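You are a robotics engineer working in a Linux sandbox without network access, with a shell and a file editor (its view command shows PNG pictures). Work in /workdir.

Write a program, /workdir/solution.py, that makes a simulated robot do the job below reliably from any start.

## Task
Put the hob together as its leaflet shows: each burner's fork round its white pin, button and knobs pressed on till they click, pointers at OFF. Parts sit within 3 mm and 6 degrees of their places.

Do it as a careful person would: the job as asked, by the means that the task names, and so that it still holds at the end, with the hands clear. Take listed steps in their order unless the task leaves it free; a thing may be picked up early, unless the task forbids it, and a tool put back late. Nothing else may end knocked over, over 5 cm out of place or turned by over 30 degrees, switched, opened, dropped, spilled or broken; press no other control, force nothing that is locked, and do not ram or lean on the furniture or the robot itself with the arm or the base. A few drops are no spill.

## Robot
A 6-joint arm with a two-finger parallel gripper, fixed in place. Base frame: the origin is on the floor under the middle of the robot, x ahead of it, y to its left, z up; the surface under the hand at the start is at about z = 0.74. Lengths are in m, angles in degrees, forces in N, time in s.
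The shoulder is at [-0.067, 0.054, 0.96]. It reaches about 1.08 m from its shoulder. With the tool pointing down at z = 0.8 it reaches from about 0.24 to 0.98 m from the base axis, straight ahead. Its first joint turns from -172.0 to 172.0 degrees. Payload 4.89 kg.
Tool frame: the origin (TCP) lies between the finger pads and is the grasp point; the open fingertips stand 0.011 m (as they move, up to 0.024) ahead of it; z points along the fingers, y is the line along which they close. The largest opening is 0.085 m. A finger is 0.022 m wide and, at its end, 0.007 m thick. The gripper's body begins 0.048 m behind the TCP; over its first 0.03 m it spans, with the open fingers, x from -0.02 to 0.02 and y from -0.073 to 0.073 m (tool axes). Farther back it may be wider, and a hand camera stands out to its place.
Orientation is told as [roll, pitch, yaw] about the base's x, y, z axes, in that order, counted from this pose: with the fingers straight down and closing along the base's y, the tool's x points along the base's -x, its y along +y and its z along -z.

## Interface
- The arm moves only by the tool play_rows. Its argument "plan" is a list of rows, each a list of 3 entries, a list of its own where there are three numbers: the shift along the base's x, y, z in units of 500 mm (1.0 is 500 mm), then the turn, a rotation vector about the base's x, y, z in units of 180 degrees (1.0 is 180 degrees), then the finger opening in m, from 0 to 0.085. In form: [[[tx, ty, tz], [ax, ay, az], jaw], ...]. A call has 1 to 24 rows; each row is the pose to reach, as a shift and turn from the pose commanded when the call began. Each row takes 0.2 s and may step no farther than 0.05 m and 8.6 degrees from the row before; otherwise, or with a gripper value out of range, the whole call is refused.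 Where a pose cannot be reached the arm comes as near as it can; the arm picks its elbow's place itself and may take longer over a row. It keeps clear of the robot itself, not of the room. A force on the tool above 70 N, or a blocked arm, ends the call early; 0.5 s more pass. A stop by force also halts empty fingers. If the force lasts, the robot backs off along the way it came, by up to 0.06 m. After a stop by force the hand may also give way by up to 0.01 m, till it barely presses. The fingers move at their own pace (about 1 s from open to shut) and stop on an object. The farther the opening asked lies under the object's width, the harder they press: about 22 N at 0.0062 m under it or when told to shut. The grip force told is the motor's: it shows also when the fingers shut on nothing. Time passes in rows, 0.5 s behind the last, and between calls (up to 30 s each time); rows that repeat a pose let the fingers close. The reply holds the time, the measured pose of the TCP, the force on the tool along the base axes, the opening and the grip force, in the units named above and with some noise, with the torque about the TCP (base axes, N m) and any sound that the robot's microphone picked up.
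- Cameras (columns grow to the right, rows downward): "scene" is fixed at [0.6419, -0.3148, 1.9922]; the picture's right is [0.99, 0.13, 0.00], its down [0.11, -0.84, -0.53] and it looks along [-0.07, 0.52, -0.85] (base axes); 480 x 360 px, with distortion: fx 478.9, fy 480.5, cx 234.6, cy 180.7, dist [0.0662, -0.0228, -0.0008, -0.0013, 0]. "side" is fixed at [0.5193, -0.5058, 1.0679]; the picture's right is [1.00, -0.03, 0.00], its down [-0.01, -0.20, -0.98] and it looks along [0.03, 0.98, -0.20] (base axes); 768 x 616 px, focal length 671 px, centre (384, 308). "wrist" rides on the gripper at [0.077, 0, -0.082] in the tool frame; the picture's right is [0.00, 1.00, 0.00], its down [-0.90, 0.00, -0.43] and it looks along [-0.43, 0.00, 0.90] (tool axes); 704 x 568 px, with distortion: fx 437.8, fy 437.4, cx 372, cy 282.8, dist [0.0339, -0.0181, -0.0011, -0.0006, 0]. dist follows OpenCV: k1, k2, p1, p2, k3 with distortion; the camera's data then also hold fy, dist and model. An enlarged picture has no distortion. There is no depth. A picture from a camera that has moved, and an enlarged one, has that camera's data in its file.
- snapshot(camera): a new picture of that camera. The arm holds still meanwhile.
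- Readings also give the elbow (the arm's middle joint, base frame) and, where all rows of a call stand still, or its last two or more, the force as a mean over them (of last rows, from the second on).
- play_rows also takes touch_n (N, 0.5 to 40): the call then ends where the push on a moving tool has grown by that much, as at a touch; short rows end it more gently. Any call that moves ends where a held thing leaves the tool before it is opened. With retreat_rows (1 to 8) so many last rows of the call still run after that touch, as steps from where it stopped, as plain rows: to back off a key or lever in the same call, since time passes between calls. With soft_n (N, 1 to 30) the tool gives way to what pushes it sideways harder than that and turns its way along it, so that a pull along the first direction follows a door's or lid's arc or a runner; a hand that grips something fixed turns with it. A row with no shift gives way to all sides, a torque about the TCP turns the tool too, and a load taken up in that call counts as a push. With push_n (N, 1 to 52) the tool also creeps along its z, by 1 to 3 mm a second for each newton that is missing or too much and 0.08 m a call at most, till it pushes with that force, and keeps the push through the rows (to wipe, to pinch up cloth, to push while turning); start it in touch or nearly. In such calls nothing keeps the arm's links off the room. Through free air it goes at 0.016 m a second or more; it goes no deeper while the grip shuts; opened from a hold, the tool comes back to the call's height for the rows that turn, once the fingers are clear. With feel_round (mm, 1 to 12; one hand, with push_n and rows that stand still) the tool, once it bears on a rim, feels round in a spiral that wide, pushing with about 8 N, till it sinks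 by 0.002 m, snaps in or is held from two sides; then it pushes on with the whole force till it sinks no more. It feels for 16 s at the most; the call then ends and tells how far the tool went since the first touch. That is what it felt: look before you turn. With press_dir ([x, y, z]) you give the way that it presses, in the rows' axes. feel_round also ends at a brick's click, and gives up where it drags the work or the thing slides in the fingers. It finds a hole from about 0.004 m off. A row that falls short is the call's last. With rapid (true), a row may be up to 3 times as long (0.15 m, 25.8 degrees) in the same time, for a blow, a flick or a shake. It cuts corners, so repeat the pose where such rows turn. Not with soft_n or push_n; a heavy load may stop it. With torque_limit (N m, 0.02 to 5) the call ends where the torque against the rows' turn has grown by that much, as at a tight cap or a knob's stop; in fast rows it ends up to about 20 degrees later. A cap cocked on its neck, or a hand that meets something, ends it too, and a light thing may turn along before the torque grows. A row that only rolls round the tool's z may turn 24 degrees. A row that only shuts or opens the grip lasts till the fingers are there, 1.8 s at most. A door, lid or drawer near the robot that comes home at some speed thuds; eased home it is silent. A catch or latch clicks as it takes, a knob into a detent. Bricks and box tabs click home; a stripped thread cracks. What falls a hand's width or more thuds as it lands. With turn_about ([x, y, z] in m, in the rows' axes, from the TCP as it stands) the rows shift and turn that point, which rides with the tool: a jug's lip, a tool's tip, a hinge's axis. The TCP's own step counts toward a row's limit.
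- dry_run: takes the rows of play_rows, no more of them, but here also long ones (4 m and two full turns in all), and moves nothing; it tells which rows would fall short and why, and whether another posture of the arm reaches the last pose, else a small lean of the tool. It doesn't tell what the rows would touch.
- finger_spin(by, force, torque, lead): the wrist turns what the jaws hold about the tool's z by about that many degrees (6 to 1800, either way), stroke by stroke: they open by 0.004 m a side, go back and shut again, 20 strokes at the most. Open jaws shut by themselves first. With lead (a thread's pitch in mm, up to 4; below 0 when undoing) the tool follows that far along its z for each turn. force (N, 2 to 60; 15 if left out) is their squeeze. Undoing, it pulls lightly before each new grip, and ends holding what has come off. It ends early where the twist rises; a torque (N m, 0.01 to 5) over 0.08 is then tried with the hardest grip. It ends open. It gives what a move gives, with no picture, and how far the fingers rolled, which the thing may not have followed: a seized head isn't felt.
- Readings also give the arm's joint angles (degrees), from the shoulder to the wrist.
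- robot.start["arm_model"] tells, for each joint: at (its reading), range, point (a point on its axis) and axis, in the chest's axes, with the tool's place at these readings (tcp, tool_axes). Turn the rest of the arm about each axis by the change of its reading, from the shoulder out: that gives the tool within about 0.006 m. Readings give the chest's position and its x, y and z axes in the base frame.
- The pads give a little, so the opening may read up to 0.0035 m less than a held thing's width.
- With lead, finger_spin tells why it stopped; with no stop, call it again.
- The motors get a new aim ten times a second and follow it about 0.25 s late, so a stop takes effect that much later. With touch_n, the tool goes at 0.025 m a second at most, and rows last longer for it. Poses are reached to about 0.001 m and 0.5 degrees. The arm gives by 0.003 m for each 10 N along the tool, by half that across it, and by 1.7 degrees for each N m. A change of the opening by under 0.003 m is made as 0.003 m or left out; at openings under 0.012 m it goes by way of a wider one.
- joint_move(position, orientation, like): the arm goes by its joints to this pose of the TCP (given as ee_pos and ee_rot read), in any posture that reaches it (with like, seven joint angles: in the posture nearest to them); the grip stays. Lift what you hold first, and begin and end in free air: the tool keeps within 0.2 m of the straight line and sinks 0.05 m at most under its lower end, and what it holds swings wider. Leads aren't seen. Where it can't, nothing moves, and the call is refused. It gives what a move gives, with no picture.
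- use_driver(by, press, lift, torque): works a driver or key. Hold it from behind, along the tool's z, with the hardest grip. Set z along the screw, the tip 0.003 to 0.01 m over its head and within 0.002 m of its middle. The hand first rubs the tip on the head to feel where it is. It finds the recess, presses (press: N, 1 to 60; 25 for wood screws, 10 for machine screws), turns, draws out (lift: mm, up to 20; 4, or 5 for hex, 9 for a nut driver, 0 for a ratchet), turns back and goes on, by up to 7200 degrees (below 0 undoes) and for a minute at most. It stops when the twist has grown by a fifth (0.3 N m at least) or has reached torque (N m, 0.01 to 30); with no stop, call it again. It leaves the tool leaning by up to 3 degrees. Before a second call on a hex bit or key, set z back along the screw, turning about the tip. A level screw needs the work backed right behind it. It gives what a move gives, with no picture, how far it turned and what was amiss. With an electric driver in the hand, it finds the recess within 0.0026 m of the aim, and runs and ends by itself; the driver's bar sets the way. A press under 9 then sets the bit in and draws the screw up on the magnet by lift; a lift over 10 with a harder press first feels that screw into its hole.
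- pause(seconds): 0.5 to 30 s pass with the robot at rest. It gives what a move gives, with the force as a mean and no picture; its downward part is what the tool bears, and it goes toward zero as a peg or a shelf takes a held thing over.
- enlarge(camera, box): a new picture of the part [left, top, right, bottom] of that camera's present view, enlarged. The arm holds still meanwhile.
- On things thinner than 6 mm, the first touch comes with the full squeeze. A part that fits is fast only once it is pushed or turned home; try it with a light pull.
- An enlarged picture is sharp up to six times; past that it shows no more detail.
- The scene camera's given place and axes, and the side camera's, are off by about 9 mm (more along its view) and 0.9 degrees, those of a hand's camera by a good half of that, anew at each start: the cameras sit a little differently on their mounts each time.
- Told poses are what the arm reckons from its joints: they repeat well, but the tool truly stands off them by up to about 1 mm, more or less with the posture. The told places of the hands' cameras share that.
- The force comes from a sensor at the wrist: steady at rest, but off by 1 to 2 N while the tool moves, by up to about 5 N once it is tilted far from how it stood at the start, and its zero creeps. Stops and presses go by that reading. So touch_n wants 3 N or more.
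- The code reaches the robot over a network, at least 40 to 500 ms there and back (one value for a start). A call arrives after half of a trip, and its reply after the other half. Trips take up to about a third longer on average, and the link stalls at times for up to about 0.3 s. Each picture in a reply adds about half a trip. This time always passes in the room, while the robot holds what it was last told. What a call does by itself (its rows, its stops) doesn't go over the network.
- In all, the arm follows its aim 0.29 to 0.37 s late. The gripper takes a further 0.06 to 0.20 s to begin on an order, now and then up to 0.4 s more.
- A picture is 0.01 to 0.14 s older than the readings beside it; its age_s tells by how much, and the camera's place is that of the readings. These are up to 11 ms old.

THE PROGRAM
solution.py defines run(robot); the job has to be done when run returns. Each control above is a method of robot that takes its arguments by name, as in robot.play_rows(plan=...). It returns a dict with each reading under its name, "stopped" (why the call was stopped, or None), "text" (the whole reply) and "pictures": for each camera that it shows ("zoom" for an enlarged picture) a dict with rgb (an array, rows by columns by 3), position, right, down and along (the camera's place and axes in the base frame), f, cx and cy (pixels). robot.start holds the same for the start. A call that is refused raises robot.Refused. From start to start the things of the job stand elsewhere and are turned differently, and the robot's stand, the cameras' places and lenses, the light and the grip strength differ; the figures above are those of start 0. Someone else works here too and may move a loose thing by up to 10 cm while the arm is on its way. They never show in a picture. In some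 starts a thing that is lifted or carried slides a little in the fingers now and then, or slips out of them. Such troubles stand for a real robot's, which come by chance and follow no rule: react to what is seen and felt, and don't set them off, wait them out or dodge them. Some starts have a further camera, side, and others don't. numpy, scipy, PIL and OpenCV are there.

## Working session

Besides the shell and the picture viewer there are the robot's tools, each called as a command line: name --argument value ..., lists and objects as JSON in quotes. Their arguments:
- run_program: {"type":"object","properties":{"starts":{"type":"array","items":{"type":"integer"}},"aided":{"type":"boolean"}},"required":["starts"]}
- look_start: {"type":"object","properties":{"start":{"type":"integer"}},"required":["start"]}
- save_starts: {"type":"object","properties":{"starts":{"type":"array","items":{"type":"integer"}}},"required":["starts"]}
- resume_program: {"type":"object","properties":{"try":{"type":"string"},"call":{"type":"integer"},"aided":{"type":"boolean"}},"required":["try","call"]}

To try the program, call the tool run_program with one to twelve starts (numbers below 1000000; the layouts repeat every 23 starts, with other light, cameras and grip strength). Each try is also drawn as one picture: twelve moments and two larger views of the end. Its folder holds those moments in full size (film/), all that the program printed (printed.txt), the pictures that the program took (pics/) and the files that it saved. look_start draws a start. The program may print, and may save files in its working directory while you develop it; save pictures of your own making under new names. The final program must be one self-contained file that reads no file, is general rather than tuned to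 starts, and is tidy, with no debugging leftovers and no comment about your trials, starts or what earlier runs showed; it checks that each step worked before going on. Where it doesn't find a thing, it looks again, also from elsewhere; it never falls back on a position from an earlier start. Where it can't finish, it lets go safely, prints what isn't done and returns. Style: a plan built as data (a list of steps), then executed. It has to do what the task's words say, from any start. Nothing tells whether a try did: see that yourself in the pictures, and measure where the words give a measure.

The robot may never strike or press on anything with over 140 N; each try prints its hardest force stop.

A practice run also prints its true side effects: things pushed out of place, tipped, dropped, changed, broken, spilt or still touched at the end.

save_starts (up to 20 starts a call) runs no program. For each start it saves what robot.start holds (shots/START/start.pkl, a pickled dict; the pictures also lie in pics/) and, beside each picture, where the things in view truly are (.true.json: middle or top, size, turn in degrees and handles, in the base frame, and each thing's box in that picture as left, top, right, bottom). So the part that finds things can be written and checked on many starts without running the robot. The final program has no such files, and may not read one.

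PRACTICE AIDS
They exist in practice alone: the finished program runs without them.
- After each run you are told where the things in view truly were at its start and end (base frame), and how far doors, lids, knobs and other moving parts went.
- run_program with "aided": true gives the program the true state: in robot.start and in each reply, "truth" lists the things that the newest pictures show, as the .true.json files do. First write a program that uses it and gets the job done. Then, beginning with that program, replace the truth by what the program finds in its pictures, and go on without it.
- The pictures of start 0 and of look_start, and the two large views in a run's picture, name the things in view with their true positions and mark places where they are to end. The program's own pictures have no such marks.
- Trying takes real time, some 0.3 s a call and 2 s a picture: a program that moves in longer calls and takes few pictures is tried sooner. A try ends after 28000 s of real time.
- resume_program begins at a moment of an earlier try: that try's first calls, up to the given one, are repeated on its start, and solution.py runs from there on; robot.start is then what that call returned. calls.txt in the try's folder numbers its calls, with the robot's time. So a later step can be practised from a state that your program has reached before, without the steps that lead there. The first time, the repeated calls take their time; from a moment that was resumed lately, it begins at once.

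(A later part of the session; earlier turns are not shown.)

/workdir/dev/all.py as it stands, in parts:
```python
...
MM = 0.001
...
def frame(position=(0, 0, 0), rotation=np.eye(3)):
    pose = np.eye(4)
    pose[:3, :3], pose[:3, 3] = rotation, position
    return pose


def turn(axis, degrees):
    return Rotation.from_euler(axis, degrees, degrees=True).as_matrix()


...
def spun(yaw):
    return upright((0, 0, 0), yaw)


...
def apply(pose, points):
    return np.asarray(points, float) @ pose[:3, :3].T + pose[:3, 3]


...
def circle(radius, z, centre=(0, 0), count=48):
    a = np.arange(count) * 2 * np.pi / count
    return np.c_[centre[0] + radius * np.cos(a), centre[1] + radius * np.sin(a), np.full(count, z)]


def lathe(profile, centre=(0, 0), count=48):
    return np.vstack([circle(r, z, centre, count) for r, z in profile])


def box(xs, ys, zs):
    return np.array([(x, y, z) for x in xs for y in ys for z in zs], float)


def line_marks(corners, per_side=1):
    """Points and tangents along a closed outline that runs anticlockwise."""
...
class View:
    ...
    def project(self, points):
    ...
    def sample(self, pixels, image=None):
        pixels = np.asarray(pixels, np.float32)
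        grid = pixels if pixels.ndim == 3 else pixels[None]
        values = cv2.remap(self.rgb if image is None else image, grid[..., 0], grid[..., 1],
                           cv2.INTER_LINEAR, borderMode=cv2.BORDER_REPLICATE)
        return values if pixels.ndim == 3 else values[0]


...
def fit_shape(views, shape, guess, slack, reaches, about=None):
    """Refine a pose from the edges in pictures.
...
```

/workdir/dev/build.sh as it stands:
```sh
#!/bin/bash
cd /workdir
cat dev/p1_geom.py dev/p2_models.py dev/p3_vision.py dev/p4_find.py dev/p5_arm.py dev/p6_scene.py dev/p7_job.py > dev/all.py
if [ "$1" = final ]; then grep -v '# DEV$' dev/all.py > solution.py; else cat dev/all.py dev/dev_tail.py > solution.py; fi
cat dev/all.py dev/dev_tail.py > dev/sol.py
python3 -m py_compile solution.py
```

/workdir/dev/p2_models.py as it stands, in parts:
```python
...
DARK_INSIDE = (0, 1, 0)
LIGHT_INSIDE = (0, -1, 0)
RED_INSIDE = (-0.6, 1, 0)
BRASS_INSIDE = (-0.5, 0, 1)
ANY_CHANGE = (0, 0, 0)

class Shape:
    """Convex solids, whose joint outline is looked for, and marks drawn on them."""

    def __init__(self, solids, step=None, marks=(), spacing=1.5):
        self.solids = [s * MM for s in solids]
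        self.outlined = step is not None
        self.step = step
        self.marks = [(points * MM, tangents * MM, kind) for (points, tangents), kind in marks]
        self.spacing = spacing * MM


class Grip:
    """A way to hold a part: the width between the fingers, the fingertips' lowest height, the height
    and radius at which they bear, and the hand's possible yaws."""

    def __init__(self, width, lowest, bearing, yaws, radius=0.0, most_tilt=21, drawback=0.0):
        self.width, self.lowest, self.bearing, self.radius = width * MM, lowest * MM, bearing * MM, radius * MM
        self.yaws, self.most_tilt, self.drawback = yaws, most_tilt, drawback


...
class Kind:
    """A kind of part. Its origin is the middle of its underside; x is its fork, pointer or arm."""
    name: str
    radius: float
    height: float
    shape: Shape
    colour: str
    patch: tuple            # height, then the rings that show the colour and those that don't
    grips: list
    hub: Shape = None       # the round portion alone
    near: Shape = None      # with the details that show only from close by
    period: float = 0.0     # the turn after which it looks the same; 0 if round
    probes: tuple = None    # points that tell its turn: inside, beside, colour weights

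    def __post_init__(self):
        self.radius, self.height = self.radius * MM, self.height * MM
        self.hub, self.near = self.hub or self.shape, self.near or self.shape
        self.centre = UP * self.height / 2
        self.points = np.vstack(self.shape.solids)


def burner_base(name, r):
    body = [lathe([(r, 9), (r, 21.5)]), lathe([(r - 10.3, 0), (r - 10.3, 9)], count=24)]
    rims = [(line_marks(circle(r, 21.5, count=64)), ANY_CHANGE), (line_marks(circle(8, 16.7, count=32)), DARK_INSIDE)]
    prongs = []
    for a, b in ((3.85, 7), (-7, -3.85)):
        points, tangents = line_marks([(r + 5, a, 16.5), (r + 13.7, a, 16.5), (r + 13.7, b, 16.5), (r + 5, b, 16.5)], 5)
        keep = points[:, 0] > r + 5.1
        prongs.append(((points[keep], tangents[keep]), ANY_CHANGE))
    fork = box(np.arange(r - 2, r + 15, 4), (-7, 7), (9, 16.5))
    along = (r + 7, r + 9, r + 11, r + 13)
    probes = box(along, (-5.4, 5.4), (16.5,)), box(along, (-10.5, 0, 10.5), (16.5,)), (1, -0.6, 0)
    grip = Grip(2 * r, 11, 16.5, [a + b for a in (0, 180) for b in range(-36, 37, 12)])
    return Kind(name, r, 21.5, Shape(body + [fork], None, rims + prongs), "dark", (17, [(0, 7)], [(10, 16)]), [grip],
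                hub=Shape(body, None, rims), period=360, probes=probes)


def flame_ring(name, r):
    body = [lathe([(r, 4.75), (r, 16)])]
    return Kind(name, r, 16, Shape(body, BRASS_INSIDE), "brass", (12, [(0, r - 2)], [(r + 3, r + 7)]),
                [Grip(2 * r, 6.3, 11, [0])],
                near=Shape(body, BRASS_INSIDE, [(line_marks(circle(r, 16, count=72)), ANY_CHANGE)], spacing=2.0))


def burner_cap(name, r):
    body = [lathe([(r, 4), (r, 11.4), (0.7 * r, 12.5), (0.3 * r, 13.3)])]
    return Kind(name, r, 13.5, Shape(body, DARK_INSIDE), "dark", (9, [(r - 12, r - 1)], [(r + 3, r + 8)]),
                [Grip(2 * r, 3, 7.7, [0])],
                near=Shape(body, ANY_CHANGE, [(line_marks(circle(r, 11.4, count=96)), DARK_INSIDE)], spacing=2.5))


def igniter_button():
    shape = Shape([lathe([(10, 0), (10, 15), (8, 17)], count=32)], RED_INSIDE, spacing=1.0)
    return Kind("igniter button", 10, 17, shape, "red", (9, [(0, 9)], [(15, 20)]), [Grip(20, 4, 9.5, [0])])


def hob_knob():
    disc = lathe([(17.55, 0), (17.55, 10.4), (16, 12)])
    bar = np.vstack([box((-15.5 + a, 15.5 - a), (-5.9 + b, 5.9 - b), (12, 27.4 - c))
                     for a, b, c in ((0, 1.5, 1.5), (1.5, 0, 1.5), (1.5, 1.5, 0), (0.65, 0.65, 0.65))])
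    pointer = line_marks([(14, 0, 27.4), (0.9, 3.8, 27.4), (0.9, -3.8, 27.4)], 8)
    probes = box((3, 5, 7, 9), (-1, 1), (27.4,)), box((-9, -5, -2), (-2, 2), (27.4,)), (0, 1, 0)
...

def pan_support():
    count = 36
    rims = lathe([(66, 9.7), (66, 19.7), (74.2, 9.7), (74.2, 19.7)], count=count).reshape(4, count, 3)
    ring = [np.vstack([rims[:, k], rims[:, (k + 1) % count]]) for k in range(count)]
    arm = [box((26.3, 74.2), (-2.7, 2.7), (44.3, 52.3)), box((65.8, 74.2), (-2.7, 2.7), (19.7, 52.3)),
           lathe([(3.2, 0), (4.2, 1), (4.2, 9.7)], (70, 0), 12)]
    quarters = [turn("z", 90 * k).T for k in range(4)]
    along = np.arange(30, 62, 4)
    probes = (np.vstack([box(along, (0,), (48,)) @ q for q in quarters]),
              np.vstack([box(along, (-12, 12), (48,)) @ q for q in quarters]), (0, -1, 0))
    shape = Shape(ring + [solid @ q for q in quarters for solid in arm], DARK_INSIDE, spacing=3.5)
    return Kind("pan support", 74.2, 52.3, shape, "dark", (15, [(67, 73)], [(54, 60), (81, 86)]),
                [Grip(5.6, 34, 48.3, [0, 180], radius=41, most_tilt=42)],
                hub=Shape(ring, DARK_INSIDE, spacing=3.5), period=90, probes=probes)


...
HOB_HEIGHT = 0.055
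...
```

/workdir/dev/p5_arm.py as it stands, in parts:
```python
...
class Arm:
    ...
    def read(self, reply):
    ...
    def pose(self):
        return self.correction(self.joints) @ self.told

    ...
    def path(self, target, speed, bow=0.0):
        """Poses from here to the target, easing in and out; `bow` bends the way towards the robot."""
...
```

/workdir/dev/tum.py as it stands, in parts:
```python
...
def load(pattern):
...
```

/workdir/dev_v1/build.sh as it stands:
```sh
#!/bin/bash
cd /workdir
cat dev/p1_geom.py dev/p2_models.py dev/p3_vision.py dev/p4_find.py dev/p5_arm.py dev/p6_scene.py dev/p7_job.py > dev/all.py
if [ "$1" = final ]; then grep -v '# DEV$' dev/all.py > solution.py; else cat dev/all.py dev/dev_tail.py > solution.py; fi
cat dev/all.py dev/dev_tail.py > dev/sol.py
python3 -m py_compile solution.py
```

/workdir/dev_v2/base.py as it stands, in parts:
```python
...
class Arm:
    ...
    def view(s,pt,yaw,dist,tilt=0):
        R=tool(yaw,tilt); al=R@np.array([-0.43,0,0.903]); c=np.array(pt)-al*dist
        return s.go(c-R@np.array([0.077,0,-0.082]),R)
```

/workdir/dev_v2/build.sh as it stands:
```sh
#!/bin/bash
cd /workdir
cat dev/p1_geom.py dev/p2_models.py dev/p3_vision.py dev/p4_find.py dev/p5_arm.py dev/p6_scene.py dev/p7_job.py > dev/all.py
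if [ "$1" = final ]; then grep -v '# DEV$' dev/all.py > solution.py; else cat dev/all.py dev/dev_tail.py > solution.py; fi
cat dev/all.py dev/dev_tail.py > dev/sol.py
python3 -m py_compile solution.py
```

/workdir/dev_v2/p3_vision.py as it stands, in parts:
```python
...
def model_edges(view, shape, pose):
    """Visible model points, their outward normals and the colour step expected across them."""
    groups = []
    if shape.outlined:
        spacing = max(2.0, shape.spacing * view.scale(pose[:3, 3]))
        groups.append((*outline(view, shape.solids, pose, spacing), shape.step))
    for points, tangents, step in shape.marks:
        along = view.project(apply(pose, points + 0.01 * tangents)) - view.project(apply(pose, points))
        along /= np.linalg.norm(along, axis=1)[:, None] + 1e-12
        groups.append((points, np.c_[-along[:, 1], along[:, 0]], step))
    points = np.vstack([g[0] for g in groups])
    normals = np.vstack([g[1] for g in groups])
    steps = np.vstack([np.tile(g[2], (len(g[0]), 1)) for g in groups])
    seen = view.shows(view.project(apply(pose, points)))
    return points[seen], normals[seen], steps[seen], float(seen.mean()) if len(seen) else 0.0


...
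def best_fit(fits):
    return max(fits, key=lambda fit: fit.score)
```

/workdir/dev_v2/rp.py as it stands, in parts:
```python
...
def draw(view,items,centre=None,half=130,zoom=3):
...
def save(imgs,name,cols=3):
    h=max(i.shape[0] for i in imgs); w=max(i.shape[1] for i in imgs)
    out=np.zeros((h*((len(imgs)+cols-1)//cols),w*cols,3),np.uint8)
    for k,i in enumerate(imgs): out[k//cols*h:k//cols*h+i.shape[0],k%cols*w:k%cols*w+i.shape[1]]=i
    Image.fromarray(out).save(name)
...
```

```bash
cd /workdir; cat dev/dev_tail.py dev/rp.py dev/tum.py dev/x_tumble.py; ls runs | tr '\n' ' '; cat runs/012_start18/log.txt | head -80
```

```text
import pickle as _pickle, time as _time
np.set_printoptions(precision=2, suppress=True, linewidth=220)
_REC = {'n': 0, 'log': []}


def dev(*a):
    print(f"[{_REC['n']}]", *a, file=_REC.get('file'), flush=True)


def delta(a, b):
    d = b[:3, 3] - a[:3, 3]
    w = np.degrees(rotation_vector(b[:3, :3] @ a[:3, :3].T))
    return 'd(%.1f %.1f %.1f | %.1f %.1f %.1f)' % (*(d / MM), *w)


class _Rec:
    def __init__(s, r):
        s.r = r; s.start = r.start; s.Refused = r.Refused

    def __getattr__(s, name):
        def call(**kw):
            _REC['n'] += 1
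            rep = getattr(s.r, name)(**kw)
            light = dict(rep); light['pictures'] = {c: {k: v for k, v in p.items() if k != 'rgb'} for c, p in rep.get('pictures', {}).items()}
            _REC['log'].append((name, kw, light))
            if rep.get('heard') or (rep.get('stopped') and 'touch_n' not in kw):
                dev('    !', rep.get('clock'), rep.get('heard'), str(rep.get('stopped'))[:50], rep.get('ee_pos'), rep.get('gripper_width'))
            return rep
        return call


_run = run


def run(robot):
    t = _time.time()
    _REC['file'] = open('log.txt', 'w')
    try:
        _run(_Rec(robot))
    finally:
        _pickle.dump((robot.start, _REC['log'], (_REC['job'].arm.mount, _REC['job'].arm.offsets, _REC['job'].scene and _REC['job'].scene.hob)), open('rec.pkl', 'wb'))
        print('real', round(_time.time() - t), 'cpu', round(_time.process_time()))
import sys,pickle,glob,json,re,os; sys.path.insert(0,'/workdir/dev')
from sol import *
from PIL import Image
class Run:
    def __init__(s,n,start='*'):
        s.dir=glob.glob(f'/workdir/runs/{n:03d}_start{start}')[0]
        r=pickle.load(open(s.dir+'/rec.pkl','rb')); s.start,s.log=r[:2]
        class R: start=s.start
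        s.arm=Arm(R)
        s.txt=txt=open(s.dir+('/log.txt' if os.path.exists(s.dir+'/log.txt') else '/printed.txt')).read()
        if len(r)>2: s.arm.mount,s.arm.offsets,s.hob=r[2]
        else:
            m=re.search(r'mount \[(.*?)\] \[(.*?)\] offsets \[(.*?)\] hob \[(.*?)\] (\S+)',txt)
            a=[np.array(g.split(),float) for g in m.groups()]
            s.arm.mount=np.r_[a[0]*MM,np.radians(a[1])]; s.arm.offsets=np.radians(a[2]); s.hob=upright(a[3]*MM,a[4][0])
        files=sorted(glob.glob(s.dir+'/pics/*_wrist.png'))[1:]
        calls=[i+1 for i,(n,k,rep) in enumerate(s.log) if n=='snapshot' and k['camera']=='wrist']
        s.files=dict(zip(calls,files))
    def view(s,c):
        for n,k,rep in s.log[:c][::-1]:
            if 'ee_pos' in rep: s.arm.read(rep); break
        pic=dict(s.log[c-1][2]['pictures']['wrist']); pic['rgb']=np.array(Image.open(s.files[c]).convert('RGB'))
        class R:
            @staticmethod
            def snapshot(camera): return {'pictures':{'wrist':pic}}
        s.arm.robot=R
        return s.arm.look()
def draw(view,items,centre=None,half=130,zoom=3):
    img=view.rgb.astype(np.uint8)
    c=view.project(centre if centre is not None else items[0][1][:3,3]); x0,y0=int(c[0])-half,int(c[1])-half
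    M=np.array([[zoom,0,-x0*zoom+(zoom-1)/2],[0,zoom,-y0*zoom+(zoom-1)/2]],float)
    out=cv2.warpAffine(img,M,(2*half*zoom,2*half*zoom),flags=cv2.INTER_CUBIC)
    for (shape,pose),col in zip(items,[(255,0,0),(0,255,255),(255,0,255),(255,255,0)]):
        p=model_edges(view,shape,pose)[0]
        for q in view.project(apply(pose,p)):
            cv2.circle(out,tuple(np.rint(M@np.r_[q,1]).astype(int).tolist()),1,col,-1)
    return out
def save(imgs,name,cols=3):
    h=max(i.shape[0] for i in imgs); w=max(i.shape[1] for i in imgs)
    out=np.zeros((h*((len(imgs)+cols-1)//cols),w*cols,3),np.uint8)
    for k,i in enumerate(imgs): out[k//cols*h:k//cols*h+i.shape[0],k%cols*w:k%cols*w+i.shape[1]]=i
    Image.fromarray(out).save(name)
def raw(n,st,calls,name='/tmp/a.png',cols=3,scale=0.6):
    r=Run(n,st); ims=[]
    for c in calls:
        i=cv2.resize(np.array(Image.open(r.files[c]).convert('RGB')),None,fx=scale,fy=scale,interpolation=cv2.INTER_AREA)
        cv2.putText(i,str(c),(5,18),0,.6,(255,255,0),2); ims.append(i)
    save(ims,name,cols)
if __name__=='__main__':
    raw(int(sys.argv[1]),sys.argv[2],[int(a) for a in sys.argv[3:]])
import sys; sys.path.insert(0,'/workdir/dev')
from rp import *
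KN={k.name:k for k in KINDS}
def load(pattern):
    out=[]
    for f in sorted(glob.glob(f'/workdir/runs/{pattern}/data.pkl')):
        for name,at,truth,vs,hob,parts in pickle.load(open(f,'rb')):
            views=[]
            for d in vs:
                v=View.__new__(View); v.__dict__.update(d); v.rgb=v.rgb.astype(np.float32); views.append(v)
            if name.split()[-1] in truth['name'] and (name.split()[0] in truth['name']): out.append((KN[name],at,truth,views,hob,[Part(KN[n],p) for n,p in parts],f.split('/')[-2]))
    return out

def run(robot):
    _REC['file'] = open('log.txt', 'w')
    robot = _Rec(robot)
    job = Job(robot); arm = job.arm
    rng = np.random.default_rng(int(abs(robot.start['ee_pos'][0]) * 1e4))
    job.advance(PLAN[0]); scene = job.scene
    data = []
    try:
        for kind in (SMALL_BASE, LARGE_BASE, SMALL_RING, LARGE_RING, SMALL_CAP, LARGE_CAP, BUTTON, KNOB, KNOB):
            try:
                part = [p for p in scene.loose if p.kind is kind and scene.lies_flat(p)][0]
                grip = kind.grips[-1]; planner = Planner(scene, arm.chain, part)
                ch = [(0.6 * k + (42 - t) / 8, part.pose, tool_pose(UP * grip.bearing, y, t) @ frame((-aside, 0, past - fingertip(grip.width))))
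                      for y in ((0, 180, 20, -20, 160, 200) if len(grip.yaws) == 14 else range(0, 360, 15)) for t in (42, 35) for k, (past, aside) in enumerate(PAD_SHIFTS)]
                cost, _, hold = planner.cheapest(ch, grip.width + 0.012)
                dev('TUMBLE', kind.name, cost)
                if cost >= BLOCKED: continue
                job.pick(Grasp(part, cost, grip, grip.width + 0.012, hold))
                tilt, extra = [(-70, 0.012), (-70, 0.03), (-48, 0.0), (-70, 0.08)][rng.integers(4)]
                hand = tool_pose((0, 0, 0), 0, tilt); pose = hand @ job.in_hand
                h = max(-apply(pose, kind.points)[:, 2].min(), 0.004 - apply(hand, gripper_points(0.05))[:, 2].min()) + extra
                hold = frame(UP * h - apply(pose, kind.centre) * (1, 1, 0)) @ hand
                cost, place, hold = Planner(scene, arm.chain).cheapest([(4 * max(0, 1 - room / 0.08), upright(at, y), hold) for at, room in scene.free_spots(kind) for y in range(0, 360, 15)], 0.05)
                job.travel(place @ hold); arm.move(place @ hold, 0.012)
                dev('  release', tilt, extra, round(lean(job.held(arm.pose).pose)), place[:3, 3], cost)
                job.let_go()
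                views, truth = [], None
                for v in islice(job.look_round(place[:3, 3] + UP * 0.03, 0.3), 3):
                    views.append(v); truth = _REC['log'][-1][2].get('truth') if truth is None else truth
                names = [t for t in (truth['things'] if isinstance(truth, dict) else truth)]
                near = min(names, key=lambda t: np.hypot(*(np.array(t['centre'][:2]) - place[:2, 3])) + (kind.name.split()[-1] not in t['name']))
                dev('  truth', near)
                for v in views: v.rgb = v.rgb.astype(np.uint8)
                data.append((kind.name, place[:3, 3], near, [v.__dict__ for v in views], scene.hob, [(p.kind.name, p.pose) for p in scene.parts()]))
                scene.loose.append(Part(kind, frame(np.array(near['centre']) + (0, 0, 0.004), turn('x', 90))))
            except (Trouble, IndexError) as t:
                dev('TROUBLE', kind.name, t)
                if job.grasp and not isinstance(t, Dropped): raise
                job.grasp = None; arm.least_opening = -1
    finally:
        _pickle.dump(data, open('data.pkl', 'wb'))
003_start0 004_start3 005_start3 006_start3 007_start0 008_start0 009_start3 010_start0 010_start1 010_start10 010_start11 010_start12 010_start2 010_start4 010_start5 010_start6 010_start7 010_start8 010_start9 011_start13 011_start9 012_start14 012_start15 012_start16 012_start17 012_start18 012_start19 012_start20 012_start21 012_start22 012_start23 012_start24 012_start25 013_start1 014_start10 015_start10 016_start15 016_start20 016_start21 016_start22 [0] small burner base
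[3] sight 0.82 0.99 1.0
[5] calib 0 25 (1.0, 1.0)
[7] calib -75 15 (0.99, 1.0)
[9] calib -90 -12 (1.0, 1.0)
[11] calib -30 -15 (1.0, 0.99)
[14] calib 75 15 (1.0, 1.0)
[16] calib 90 -12 (1.0, 1.0)
[18] calib 140 0 (1.0, 1.0)
[20] calib 20 0 (0.99, 1.0)
[20] mount [ 0.89 -5.29 -2.64] [0.17 0.06 0.14] offsets [ 0.04  0.06 -0.02 -0.01  0.11  0.  ] hob [480.25 642.2  795.45] -43.8054850588122 res [0.18 0.16 0.21 0.18 0.18 0.2  0.3  0.21 0.2 ]
[22] survey -0.03 -0.35 missing ['large burner base', 'small flame ring', 'small burner cap', 'igniter button', 'knob', 'pan support']
[24] survey -0.13 0 missing ['small flame ring', 'pan support']
[26] survey -0.03 0.35 missing []
[26] small burner base
[26]  pick small burner base [619.87 214.08 740.45] lean 0 yaw 47 tilt 0 open 0.057999999999999996 cost 0.09
[28]   seen d(-0.6 -0.0 -0.2 | -0.0 0.0 0.1)
[30]   close 0.95 1.0 d(-0.0 0.2 0.1 | 0.0 -0.1 0.2)
[32]   width 46.0
[33]     ! 59.7 None stopped in row 6: the held thing left the tool; th [0.6185, 0.2139, 0.8503] 0.0048
[33] TROUBLE the part left the fingers
[33] small burner base
[36] small burner base
[36]  pick small burner base [618.53 212.63 740.3 ] lean 0 yaw 48 tilt 0 open 0.057999999999999996 cost 0.1
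[38]   seen d(0.2 -0.3 0.0 | -0.0 -0.0 0.5)
[40]   close 1.0 1.0 d(0.1 0.2 0.4 | 0.0 -0.1 -0.1)
[42]   width 46.0
[43]     ! 76.2 None stopped in row 7: the held thing left the tool; th [0.6181, 0.2128, 0.872] 0.0092
[43] TROUBLE the part left the fingers
[43] small burner base
[50]   search small burner base [(0.69, 0, array([572., 223., 741.])), (0.69, 0, array([572., 223., 741.])), (0.69, 0, array([572., 223., 741.])), (0.69, 0, array([572., 223., 741.]))]
[50] small burner base
[50]  pick small burner base [572.49 223.13 730.64] lean 0 yaw 55 tilt 0 open 0.057999999999999996 cost 0.16
[52]   seen d(0.0 0.0 0.0 | 0.0 0.0 0.0)
[54]   close 0.63 1.0 d(-0.3 -0.1 0.4 | -0.3 0.2 1.5)
[56]   width 46.0
[58]   grip 0.43 0.83 d(-1.2 0.1 -0.3 | -0.1 0.2 -0.3)
[58]  aside small burner base [619.28 214.24 740.45] 0
[63] small burner base
[70]   search small burner base [(0.68, 1, array([620., 215., 742.])), (0.68, 1, array([620., 215., 742.])), (0.68, 1, array([620., 215., 742.])), (0.68, 1, array([620., 215., 742.]))]
[70] small burner base
[70]  pick small burner base [620.42 215.15 730.9 ] lean 1 yaw 45 tilt 0 open 0.057999999999999996 cost 0.08
[72]   seen d(0.0 0.0 0.0 | 0.0 0.0 0.0)
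[74]   close 0.61 1.0 d(-0.2 -0.0 -0.1 | -0.2 0.7 2.1)
[76]   width 46.0
[78]   grip 0.46 0.83 d(-1.4 0.5 -0.3 | 0.1 0.1 -0.4)
[78]  aside small burner base [619.28 214.24 740.45] 0
[83] small burner base
[90]   search small burner base [(0.67, 0, array([620., 214., 741.])), (0.66, 0, array([620., 214., 741.])), (0.66, 0, array([620., 214., 741.])), (0.66, 0, array([620., 214., 741.]))]
[90] small burner base
[90]  pick small burner base [619.83 214.33 730.53] lean 0 yaw 44 tilt 0 open 0.057999999999999996 cost 0.08
[92]   seen d(0.0 0.0 0.0 | 0.0 0.0 0.0)
[94]   close 0.63 1.0 d(-0.5 -0.0 0.2 | -0.0 0.3 2.4)
[96]   width 46.0
[98]   grip 0.51 0.84 d(-0.4 0.4 -0.0 | 0.1 0.1 -0.3)
[98]  aside small burner base [619.28 214.24 740.45] 0
[103] small burner base
[110]   search small burner base [(0.67, 1, array([620., 215., 741.])), (0.67, 1, array([620., 215., 741.])), (0.67, 1, array([620., 215., 741.])), (0.67, 1, array([620., 215., 741.]))]
[110] small burner base
[110]  pick small burner base [620.29 214.85 730.73] lean 1 yaw 45 tilt 0 open 0.057999999999999996 cost 0.08
[112]   seen d(0.0 0.0 0.0 | 0.0 0.0 0.0)
[114]   close 0.63 1.0 d(-0.2 0.1 -0.3 | -0.1 0.5 2.3)
[116]   width 46.0
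[118]   grip 0.31 0.84 d(-0.9 0.2 -0.0 | 0.2 -0.2 0.7)
[118]   SLID 0.52 0.83 tool d(4.4 0.7 0.5 | 0.6 -6.1 -0.6)
[118]  aside small burner base [619.28 214.24 740.45] 0
[123] small burner base
[130]   search small burner base [(0.68, 0, array([623., 218., 741.])), (0.68, 0, array([623., 218., 741.])), (0.68, 0, array([623., 218., 741.])), (0.68, 0, array([623., 218., 741.]))]
[130] small burner base
[130]  pick small burner base [623.54 218.18 730.62] lean 0 yaw 43 tilt 0 open 0.057999999999999996 cost 0.07
[132]   seen d(0.0 0.0 0.0 | 0.0 0.0 0.0)
[134]   close 0.63 1.0 d(-0.1 0.0 0.3 | -0.2 0.2 2.3)
[136]   width 46.0
[138]   grip 0.57 0.84 d(-0.9 0.0 -0.3 | -0.0 0.3 0.3)
[138]  aside small burner base [619.28 214.24 740.45] 0
[143] small burner base
[150]   search small burner base [(0.67, 1, array([620., 214., 742.])), (0.67, 1, array([620., 214., 742.])), (0.67, 1, array([620., 214., 742.])), (0.67, 1, array([620., 214., 742.]))]
[150] small burner base
[150]  pick small burner base [619.86 213.95 730.94] lean 1 yaw 44 tilt 0 open 0.057999999999999996 cost 0.07
[152]   seen d(0.0 0.0 0.0 | 0.0 0.0 0.0)
```

View /workdir/start0/pics/000_scene.png

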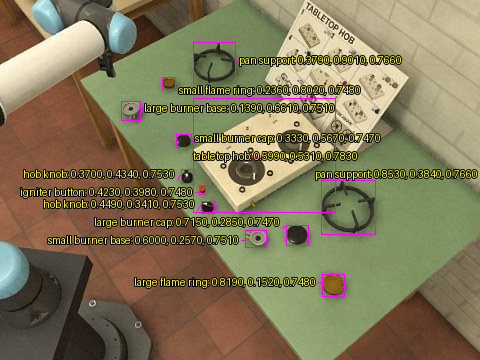

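```bash
cd /workdir; dev/build.sh; cat > /tmp/l.py <<'E'
import sys; sys.path.insert(0,'/workdir/dev')
from tum import *
D=load('016_*')
ims=[]
for i,(kind,at,t,views,hob,parts,run) in enumerate(D):
    print(i,run,kind.name,np.round(np.array(t['centre'])*1000),t.get('tilt'),t.get('yaw'),len(views),np.round((np.array(t['centre'])-at)*1000), t.get('size'))
    if (t.get('tilt') or 0)>10:
        for v in views[:2]:
            im=draw(v,[],centre=np.array(t['centre']),half=62,zoom=2); cv2.putText(im,f"{i} {kind.name[:14]} {t.get('tilt')}",(3,14),0,.45,(255,255,0),1); ims.append(im)
save(ims,'/tmp/a.png',6)
E
python3 /tmp/l.py
```

```text
0 016_start15 small burner base [467. 269. 751.] 0 133.0 3 [-43.  -1.  10.] [0.046, 0.06, 0.022]
1 016_start15 large burner base [171. 844. 751.] 180 -45.0 3 [31. -6. 10.] [0.058, 0.072, 0.022]
2 016_start15 small flame ring [223. 425. 748.] 0 -55.0 3 [-37. -35.   7.] [0.044, 0.044, 0.016]
3 016_start15 large flame ring [546. 212. 748.] 0 -157.0 3 [-64.  22.   7.] [0.056, 0.056, 0.016]
4 016_start15 small burner cap [ 68. 743. 763.] 90 105.0 3 [-2.  3. 22.] [0.046, 0.046, 0.014]
5 016_start15 large burner cap [615. 315. 747.] 180 169.0 3 [ 15. -25.   6.] [0.058, 0.058, 0.014]
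6 016_start20 large burner base [ 19. 929. 776.] 90 -105.0 3 [-1. -1. 37.] [0.058, 0.072, 0.022]
7 016_start20 small flame ring [ 28. 807. 748.] 0 174.0 3 [-52.  -3.   9.] [0.044, 0.044, 0.016]
8 016_start20 large flame ring [379. 480. 748.] 0 139.0 3 [-41.  40.   9.] [0.056, 0.056, 0.016]
9 016_start20 small burner cap [188. 748. 747.] 180 113.0 3 [58. -2.  8.] [0.046, 0.046, 0.014]
10 016_start20 large burner cap [554. 382. 747.] 180 15.0 3 [44.  2.  8.] [0.058, 0.058, 0.014]
11 016_start20 igniter button [259. 574. 750.] 86 -147.0 3 [ 9. -6. 11.] [0.02, 0.02, 0.017]
12 016_start21 small flame ring [ 99. 699. 748.] 0 40.0 3 [-41.  -1.   8.] [0.044, 0.044, 0.016]
13 016_start21 large flame ring [710. 210. 748.] 180 -59.0 3 [ 20. -20.   8.] [0.056, 0.056, 0.016]
14 016_start21 small burner cap [199. 605. 747.] 180 134.0 3 [-11.  25.   7.] [0.046, 0.046, 0.014]
15 016_start21 large burner cap [616. 393. 747.] 180 -153.0 3 [ 16. -17.   7.] [0.058, 0.058, 0.014]
16 016_start21 igniter button [501. 245. 750.] 89 99.0 3 [ 1. -5. 10.] [0.02, 0.02, 0.017]
17 016_start21 knob [ 61. 831. 757.] 95 -90.0 3 [ 1.  1. 17.] [0.035, 0.035, 0.027]
18 016_start22 small burner base [503. 423. 752.] 4 26.0 3 [-37.  33.  13.] [0.046, 0.06, 0.022]
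19 016_start22 large burner base [617. 252. 751.] 0 88.0 3 [-23. -98.  12.] [0.058, 0.072, 0.022]
20 016_start22 small flame ring [221. 779. 748.] 0 -67.0 3 [-59.  19.   9.] [0.044, 0.044, 0.016]
21 016_start22 small burner cap [716. 408. 747.] 180 -34.0 3 [  6. -22.   8.] [0.046, 0.046, 0.014]
22 016_start22 large burner cap [757. 254. 747.] 180 44.0 3 [ 27. -46.   8.] [0.058, 0.058, 0.014]
23 016_start22 igniter button [695. 459. 750.] 89 -33.0 3 [85. 79. 11.] [0.02, 0.02, 0.017]
24 016_start22 knob [636. 394. 753.] 124 112.0 3 [26. 14. 14.] [0.035, 0.035, 0.027]
```

View /tmp/a.png

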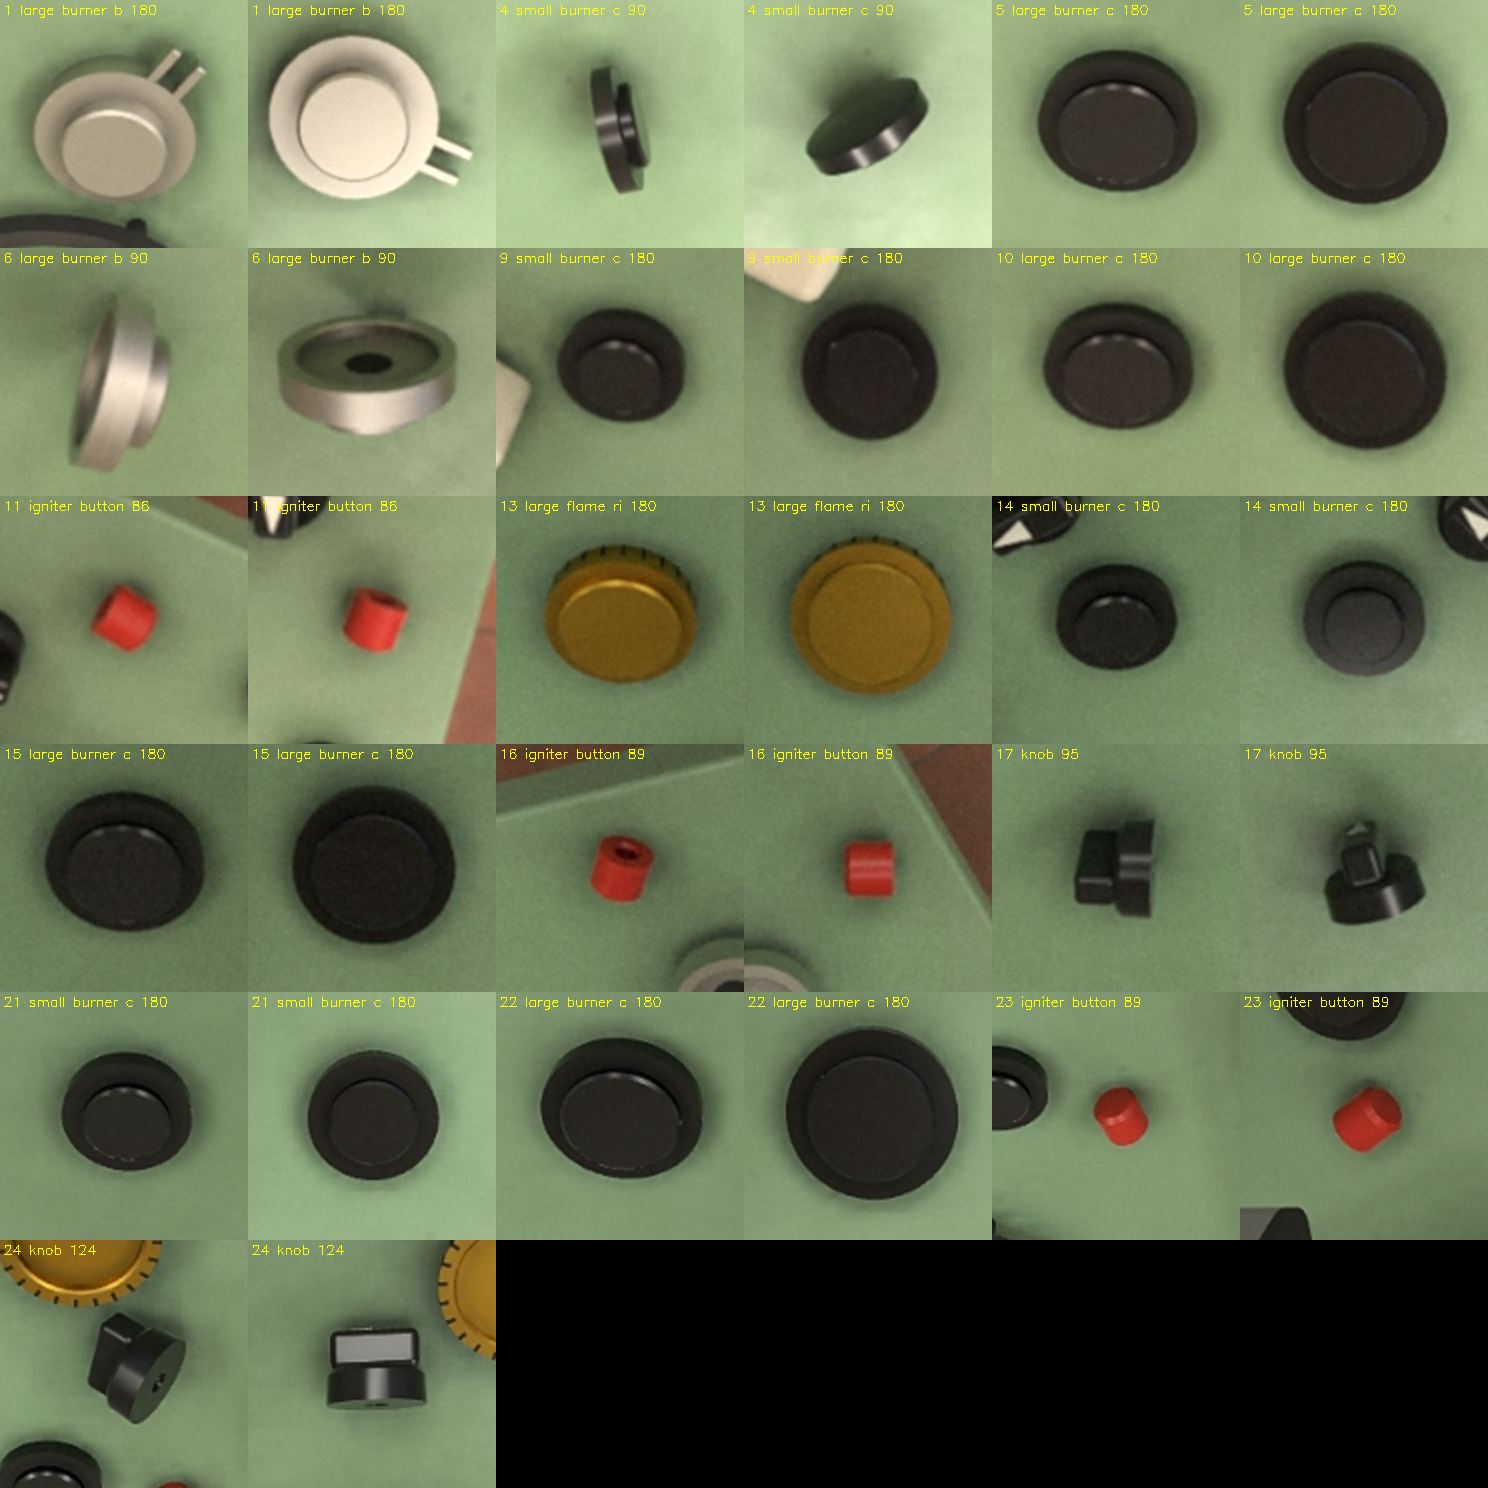

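```bash
cd /workdir; grep -h -B3 "left the fingers" runs/01[012]_*/log.txt runs/010_*/printed.txt 2>/dev/null | grep -E "left the tool|width" | cut -c1-150 | head -30; cat > /tmp/l.py <<'E'
import sys; sys.path.insert(0,'/workdir/dev')
from tum import *
D=load('016_*')
def inv_pose(kind,t): 
    R=turn('z',t['yaw'])@turn('x',180); return frame(np.array(t['centre'])-R@kind.centre,R)
for i in (1,5,9,10,13,14,15,21,22):
    kind,at,t,views,hob,parts,run=D[i]
    r=kind.radius/MM
    body=Shape([lathe([(r,9),(r,21.5)])] if 'base' in kind.name else kind.shape.solids and [s/MM for s in kind.shape.solids],ANY_CHANGE)
    f=fit_shape(views,body,inv_pose(kind,t),(3,3,2,.2,.2,.1),(4,2,1,.7))
    table=hob[2,3]-HOB_HEIGHT
    print(i,kind.name,round(f.score,2),'top z above table',((f.pose[2,3]-table)/MM).round(1))
    res=[]
    for rr in np.arange(r-13,r-2,.25):
        for z in np.arange(-1.5,2.1,.5):
            p=apply(f.pose,circle(rr,z,count=64)*MM); p2=apply(f.pose,circle(rr+.5,z,count=64)*MM); p1=apply(f.pose,circle(rr-.5,z,count=64)*MM)
            res.append((np.mean([np.sqrt(np.linalg.norm(v.sample(v.project(p2))-v.sample(v.project(p1)),axis=1)).mean() for v in views]),rr-r,z))
    print('   ',np.array(sorted(res)[::-1][:4]).round(2).tolist())
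E
python3 /tmp/l.py
```

```text
[185]   width 12.8
[186]     ! 314.0 None stopped in row 9: the held thing left the tool; th [0.3985, 0.3863, 0.8911] 0.0
[32]   width 46.0
[33]     ! 59.7 None stopped in row 6: the held thing left the tool; th [0.6185, 0.2139, 0.8503] 0.0048
[42]   width 46.0
[43]     ! 76.2 None stopped in row 7: the held thing left the tool; th [0.6181, 0.2128, 0.872] 0.0092
[53]   width 45.9
[56]     ! 107.1 thud stopped in row 8: the held thing left the tool; th [0.6196, 0.2936, 0.8774] 0.018
[31]   width 46.0 [-0.18 -0.35  0.67]
[32]     ! 62.2 None stopped in row 8: the held thing left the tool; the commanded pose is now the measured one [0.6073, 0.2558, 0.8787] 0.0307
[60]   width 58.0 [ 0.07 -0.07  0.4 ]
[61]     ! 109.2 None stopped in row 6: the held thing left the tool; the commanded pose is now the measured one [0.1364, 0.6678, 0.8535] 0.026
[89]   width 44.0 [-0.17 -0.18  0.17]
[92]     ! 157.7 None stopped in row 7: the held thing left the tool; the commanded pose is now the measured one [0.3904, 0.722, 0.8748] 0.0088
[186]   width 12.7 [-1.38  0.77  1.53]
[189]     ! 322.6 thud stopped in row 5: the held thing left the tool; the commanded pose is now the measured one [0.3691, 0.6626, 0.8949] 0.0
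[205]   width 5.5 [0.54 0.17 0.14]
[206]     ! 315.1 thud stopped in row 9: the held thing left the tool; the commanded pose is now the measured one [0.1769, 0.8988, 0.9228] 0.0
1 large burner base 0.37 top z above table 20.9
    [[4.09, -5.0, 0.0], [4.08, -5.0, -0.5], [4.07, -5.25, 0.5], [4.07, -5.0, 0.5]]
5 large burner cap 0.95 top z above table 12.3
    [[4.21, -2.25, 0.0], [4.2, -2.25, -0.5], [4.1, -2.25, -1.0], [4.08, -2.25, 0.5]]
9 small burner cap 0.86 top z above table 12.1
    [[3.45, -2.25, 0.0], [3.44, -2.25, -0.5], [3.4, -2.25, -1.0], [3.36, -2.25, 0.5]]
10 large burner cap 0.92 top z above table 12.1
    [[4.08, -2.25, 0.0], [4.05, -2.25, -0.5], [4.04, -2.25, 0.5], [3.97, -2.5, -0.5]]
13 large flame ring 0.96 top z above table 15.4
    [[4.56, -6.25, 2.0], [4.54, -6.5, 2.0], [4.5, -5.25, 1.0], [4.5, -5.5, 1.0]]
14 small burner cap 0.97 top z above table 12.6
    [[3.72, -2.25, 0.0], [3.69, -2.25, -0.5], [3.67, -2.25, 0.5], [3.65, -2.25, -1.0]]
15 large burner cap 0.96 top z above table 12.2
    [[3.87, -2.25, 0.0], [3.87, -2.25, -0.5], [3.75, -2.5, -0.5], [3.75, -2.25, -1.0]]
21 small burner cap 0.97 top z above table 12.7
    [[4.33, -7.5, 0.0], [4.28, -7.5, 0.5], [4.26, -7.75, 0.5], [4.18, -7.75, 0.0]]
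22 large burner cap 0.96 top z above table 12.5
    [[5.02, -7.5, 0.0], [4.99, -7.5, 0.5], [4.76, -7.75, 0.0], [4.72, -7.25, 0.5]]
```

```bash
cd /workdir; python3 - <<'E'
import re
p='dev/p2_models.py'; s=open(p).read()
old=s[s.index('class Shape:'):s.index('class Grip:')]
new='''class Shape:
    """Convex solids, whose joint outline is looked for, and marks that show from above or from below."""

    def __init__(self, solids, step=None, marks=(), below=(), spacing=1.5):
        self.solids = [s * MM for s in solids]
        self.outlined = step is not None
        self.step = step
        self.marks = [(points * MM, tangents * MM * side, kind, side)
                      for side, group in ((1, marks), (-1, below)) for (points, tangents), kind in group]
        self.spacing = spacing * MM


def rim(radius, z, step=ANY_CHANGE, count=48):
    return line_marks(circle(radius, z, count=count)), step


'''
s=s.replace(old,new)
s=s.replace('''    near: Shape = None      # with the details that show only from close by
''','''    near: Shape = None      # with the details that show only from close by
    whole: Shape = None     # with the underside, for a part that may lie anyhow
''')
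s=s.replace('''        self.hub, self.near = self.hub or self.shape, self.near or self.shape
''','''        self.hub, self.near, self.whole = (shape or self.shape for shape in (self.hub, self.near, self.whole))
''')
old=s[s.index('def burner_base'):s.index('def pan_support')]
new='''def burner_base(name, r):
    body = [lathe([(r, 9), (r, 21.5)]), lathe([(r - 11.3, 0), (r - 10.3, 1), (r - 10.3, 9)], count=24)]
    rims = [rim(r, 21.5, count=64), rim(8, 16.7, DARK_INSIDE, 32)]
    prongs, prong_tops = [], []
    for a, b in ((3.85, 7), (-7, -3.85)):
        points, tangents = line_marks([(r + 5, a, 16.5), (r + 13.7, a, 16.5), (r + 13.7, b, 16.5), (r + 5, b, 16.5)], 5)
        keep = points[:, 0] > r + 5.1
        prong_tops.append(((points[keep], tangents[keep]), ANY_CHANGE))
        prongs.append(box((r - 2, r + 13.7), (a, b), (9, 16.5)))
    fork = box(np.arange(r - 2, r + 15, 4), (-7, 7), (9, 16.5))
    along = (r + 7, r + 9, r + 11, r + 13)
    probes = box(along, (-5.4, 5.4), (16.5,)), box(along, (-10.5, 0, 10.5), (16.5,)), (1, -0.6, 0)
    grip = Grip(2 * r, 11, 16.5, [a + b for a in (0, 180) for b in range(-36, 37, 12)])
    return Kind(name, r, 21.5, Shape(body + [fork], None, rims + prong_tops), "dark", (17, [(0, 7)], [(10, 16)]), [grip],
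                hub=Shape(body, None, rims), whole=Shape(body + prongs, ANY_CHANGE, rims, [rim(r - 10.7, 0.3)]),
                period=360, probes=probes)


def flame_ring(name, r):
    body, spigot = lathe([(r, 4.75), (r, 16)]), lathe([(r - 6.2, 0), (r - 5.2, 1), (r - 5.2, 4.75)], count=24)
    return Kind(name, r, 16, Shape([body], BRASS_INSIDE), "brass", (12, [(0, r - 2)], [(r + 3, r + 7)]),
                [Grip(2 * r, 6.3, 11, [0])],
                near=Shape([body], BRASS_INSIDE, [rim(r, 16, count=72)], spacing=2.0),
                whole=Shape([body, spigot], BRASS_INSIDE, [rim(r - 5, 16)], [rim(r - 5.6, 0.3)]))


def burner_cap(name, r):
    body = lathe([(r, 4), (r, 11.4), (0.7 * r, 12.5), (0.3 * r, 13.3)])
    spigot = lathe([(r - 7.5, 0), (r - 7, 4)], count=24)
    return Kind(name, r, 13.5, Shape([body], DARK_INSIDE), "dark", (9, [(r - 12, r - 1)], [(r + 3, r + 8)]),
                [Grip(2 * r, 3, 7.7, [0])],
                near=Shape([body], ANY_CHANGE, [rim(r, 11.4, DARK_INSIDE, 96)], spacing=2.5),
                whole=Shape([body, spigot], DARK_INSIDE, [], [rim(r - 7.5, 0)]))


def igniter_button():
    body = [lathe([(10, 0), (10, 15), (8, 17)], count=32)]
    return Kind("igniter button", 10, 17, Shape(body, RED_INSIDE, spacing=1.0), "red", (9, [(0, 9)], [(15, 20)]),
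                [Grip(20, 4, 9.5, [0])], whole=Shape(body, RED_INSIDE, [], [rim(4.3, 0, (1, 0, 0), 24)], 1.0))


def hob_knob():
    disc = lathe([(17.55, 0), (17.55, 10.4), (16, 12)])
    bar = np.vstack([box((-15.5 + a, 15.5 - a), (-5.9 + b, 5.9 - b), (12, 27.4 - c))
                     for a, b, c in ((0, 1.5, 1.5), (1.5, 0, 1.5), (1.5, 1.5, 0), (0.65, 0.65, 0.65))])
    pointer = line_marks([(14, 0, 27.4), (0.9, 3.8, 27.4), (0.9, -3.8, 27.4)], 8)
    probes = box((3, 5, 7, 9), (-1, 1), (27.4,)), box((-9, -5, -2), (-2, 2), (27.4,)), (0, 1, 0)
    grips = [Grip(12.7, 13, 20, [0, 180]), Grip(35, 3, 7, range(0, 360, 30), most_tilt=14, drawback=3)]
    return Kind("knob", 17.5, 27.4, Shape([disc, bar], DARK_INSIDE, [(pointer, LIGHT_INSIDE)]), "dark",
                (8, [(0, 16)], [(23, 29)]), grips, hub=Shape([disc], DARK_INSIDE), period=360, probes=probes)


'''
s=s.replace(old,new)
s=s.replace("    rims = lathe([(66, 9.7)","    hoops = lathe([(66, 9.7)").replace("np.vstack([rims[:, k], rims[:, (k + 1) % count]])","np.vstack([hoops[:, k], hoops[:, (k + 1) % count]])")
open(p,'w').write(s)
p='dev/p3_vision.py'; s=open(p).read()
s=s.replace('''    for points, tangents, step in shape.marks:
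        along''','''    sight = view.pose[:3, 3] - pose[:3, 3]
    for points, tangents, step, side in shape.marks:
        if side * pose[:3, 2] @ sight < 0.25 * np.linalg.norm(sight):
            continue
        along''')
s=s.replace('''    points = np.vstack([g[0] for g in groups])
''','''    if not groups:
        return np.zeros((0, 3)), np.zeros((0, 2)), np.zeros((0, 3)), 0.0
    points = np.vstack([g[0] for g in groups])
''')
open(p,'w').write(s)
E
dev/build.sh; cat > /tmp/l.py <<'E'
import sys; sys.path.insert(0,'/workdir/dev')
from tum import *
D=load('016_*')
def inv_pose(kind,t): 
    R=turn('z',t['yaw'])@turn('x',t['tilt']); return frame(np.array(t['centre'])-R@kind.centre,R)
ims=[]
for i in (1,13,21,8,19):
    kind,at,t,views,hob,parts,run=D[i]
    p=inv_pose(kind,t)
    if 'base' in kind.name:
        f=best_fit(fit_shape(views,kind.whole,p@spun(a)@frame((-0.007,0,0)),(3,3,2,.2,.2,4),(4,2,1,.7)) for a in range(0,360,10))
    else: f=fit_shape(views,kind.whole,p,(3,3,2,.2,.2,.1),(4,2,1,.7))
    print(i,kind.name,round(f.score,2),f.pose[:3,3])
    for v in views: ims.append(draw(v,[(kind.whole,f.pose)],half=62,zoom=4))
save(ims,'/tmp/a.png',3)
E
python3 /tmp/l.py
```

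```text
1 large burner base 0.76 [0.18 0.85 0.76]
13 large flame ring 0.86 [0.71 0.21 0.76]
21 small burner cap 0.91 [0.72 0.41 0.75]
8 large flame ring 0.8 [0.38 0.48 0.74]
19 large burner base 0.9 [0.62 0.25 0.74]
```

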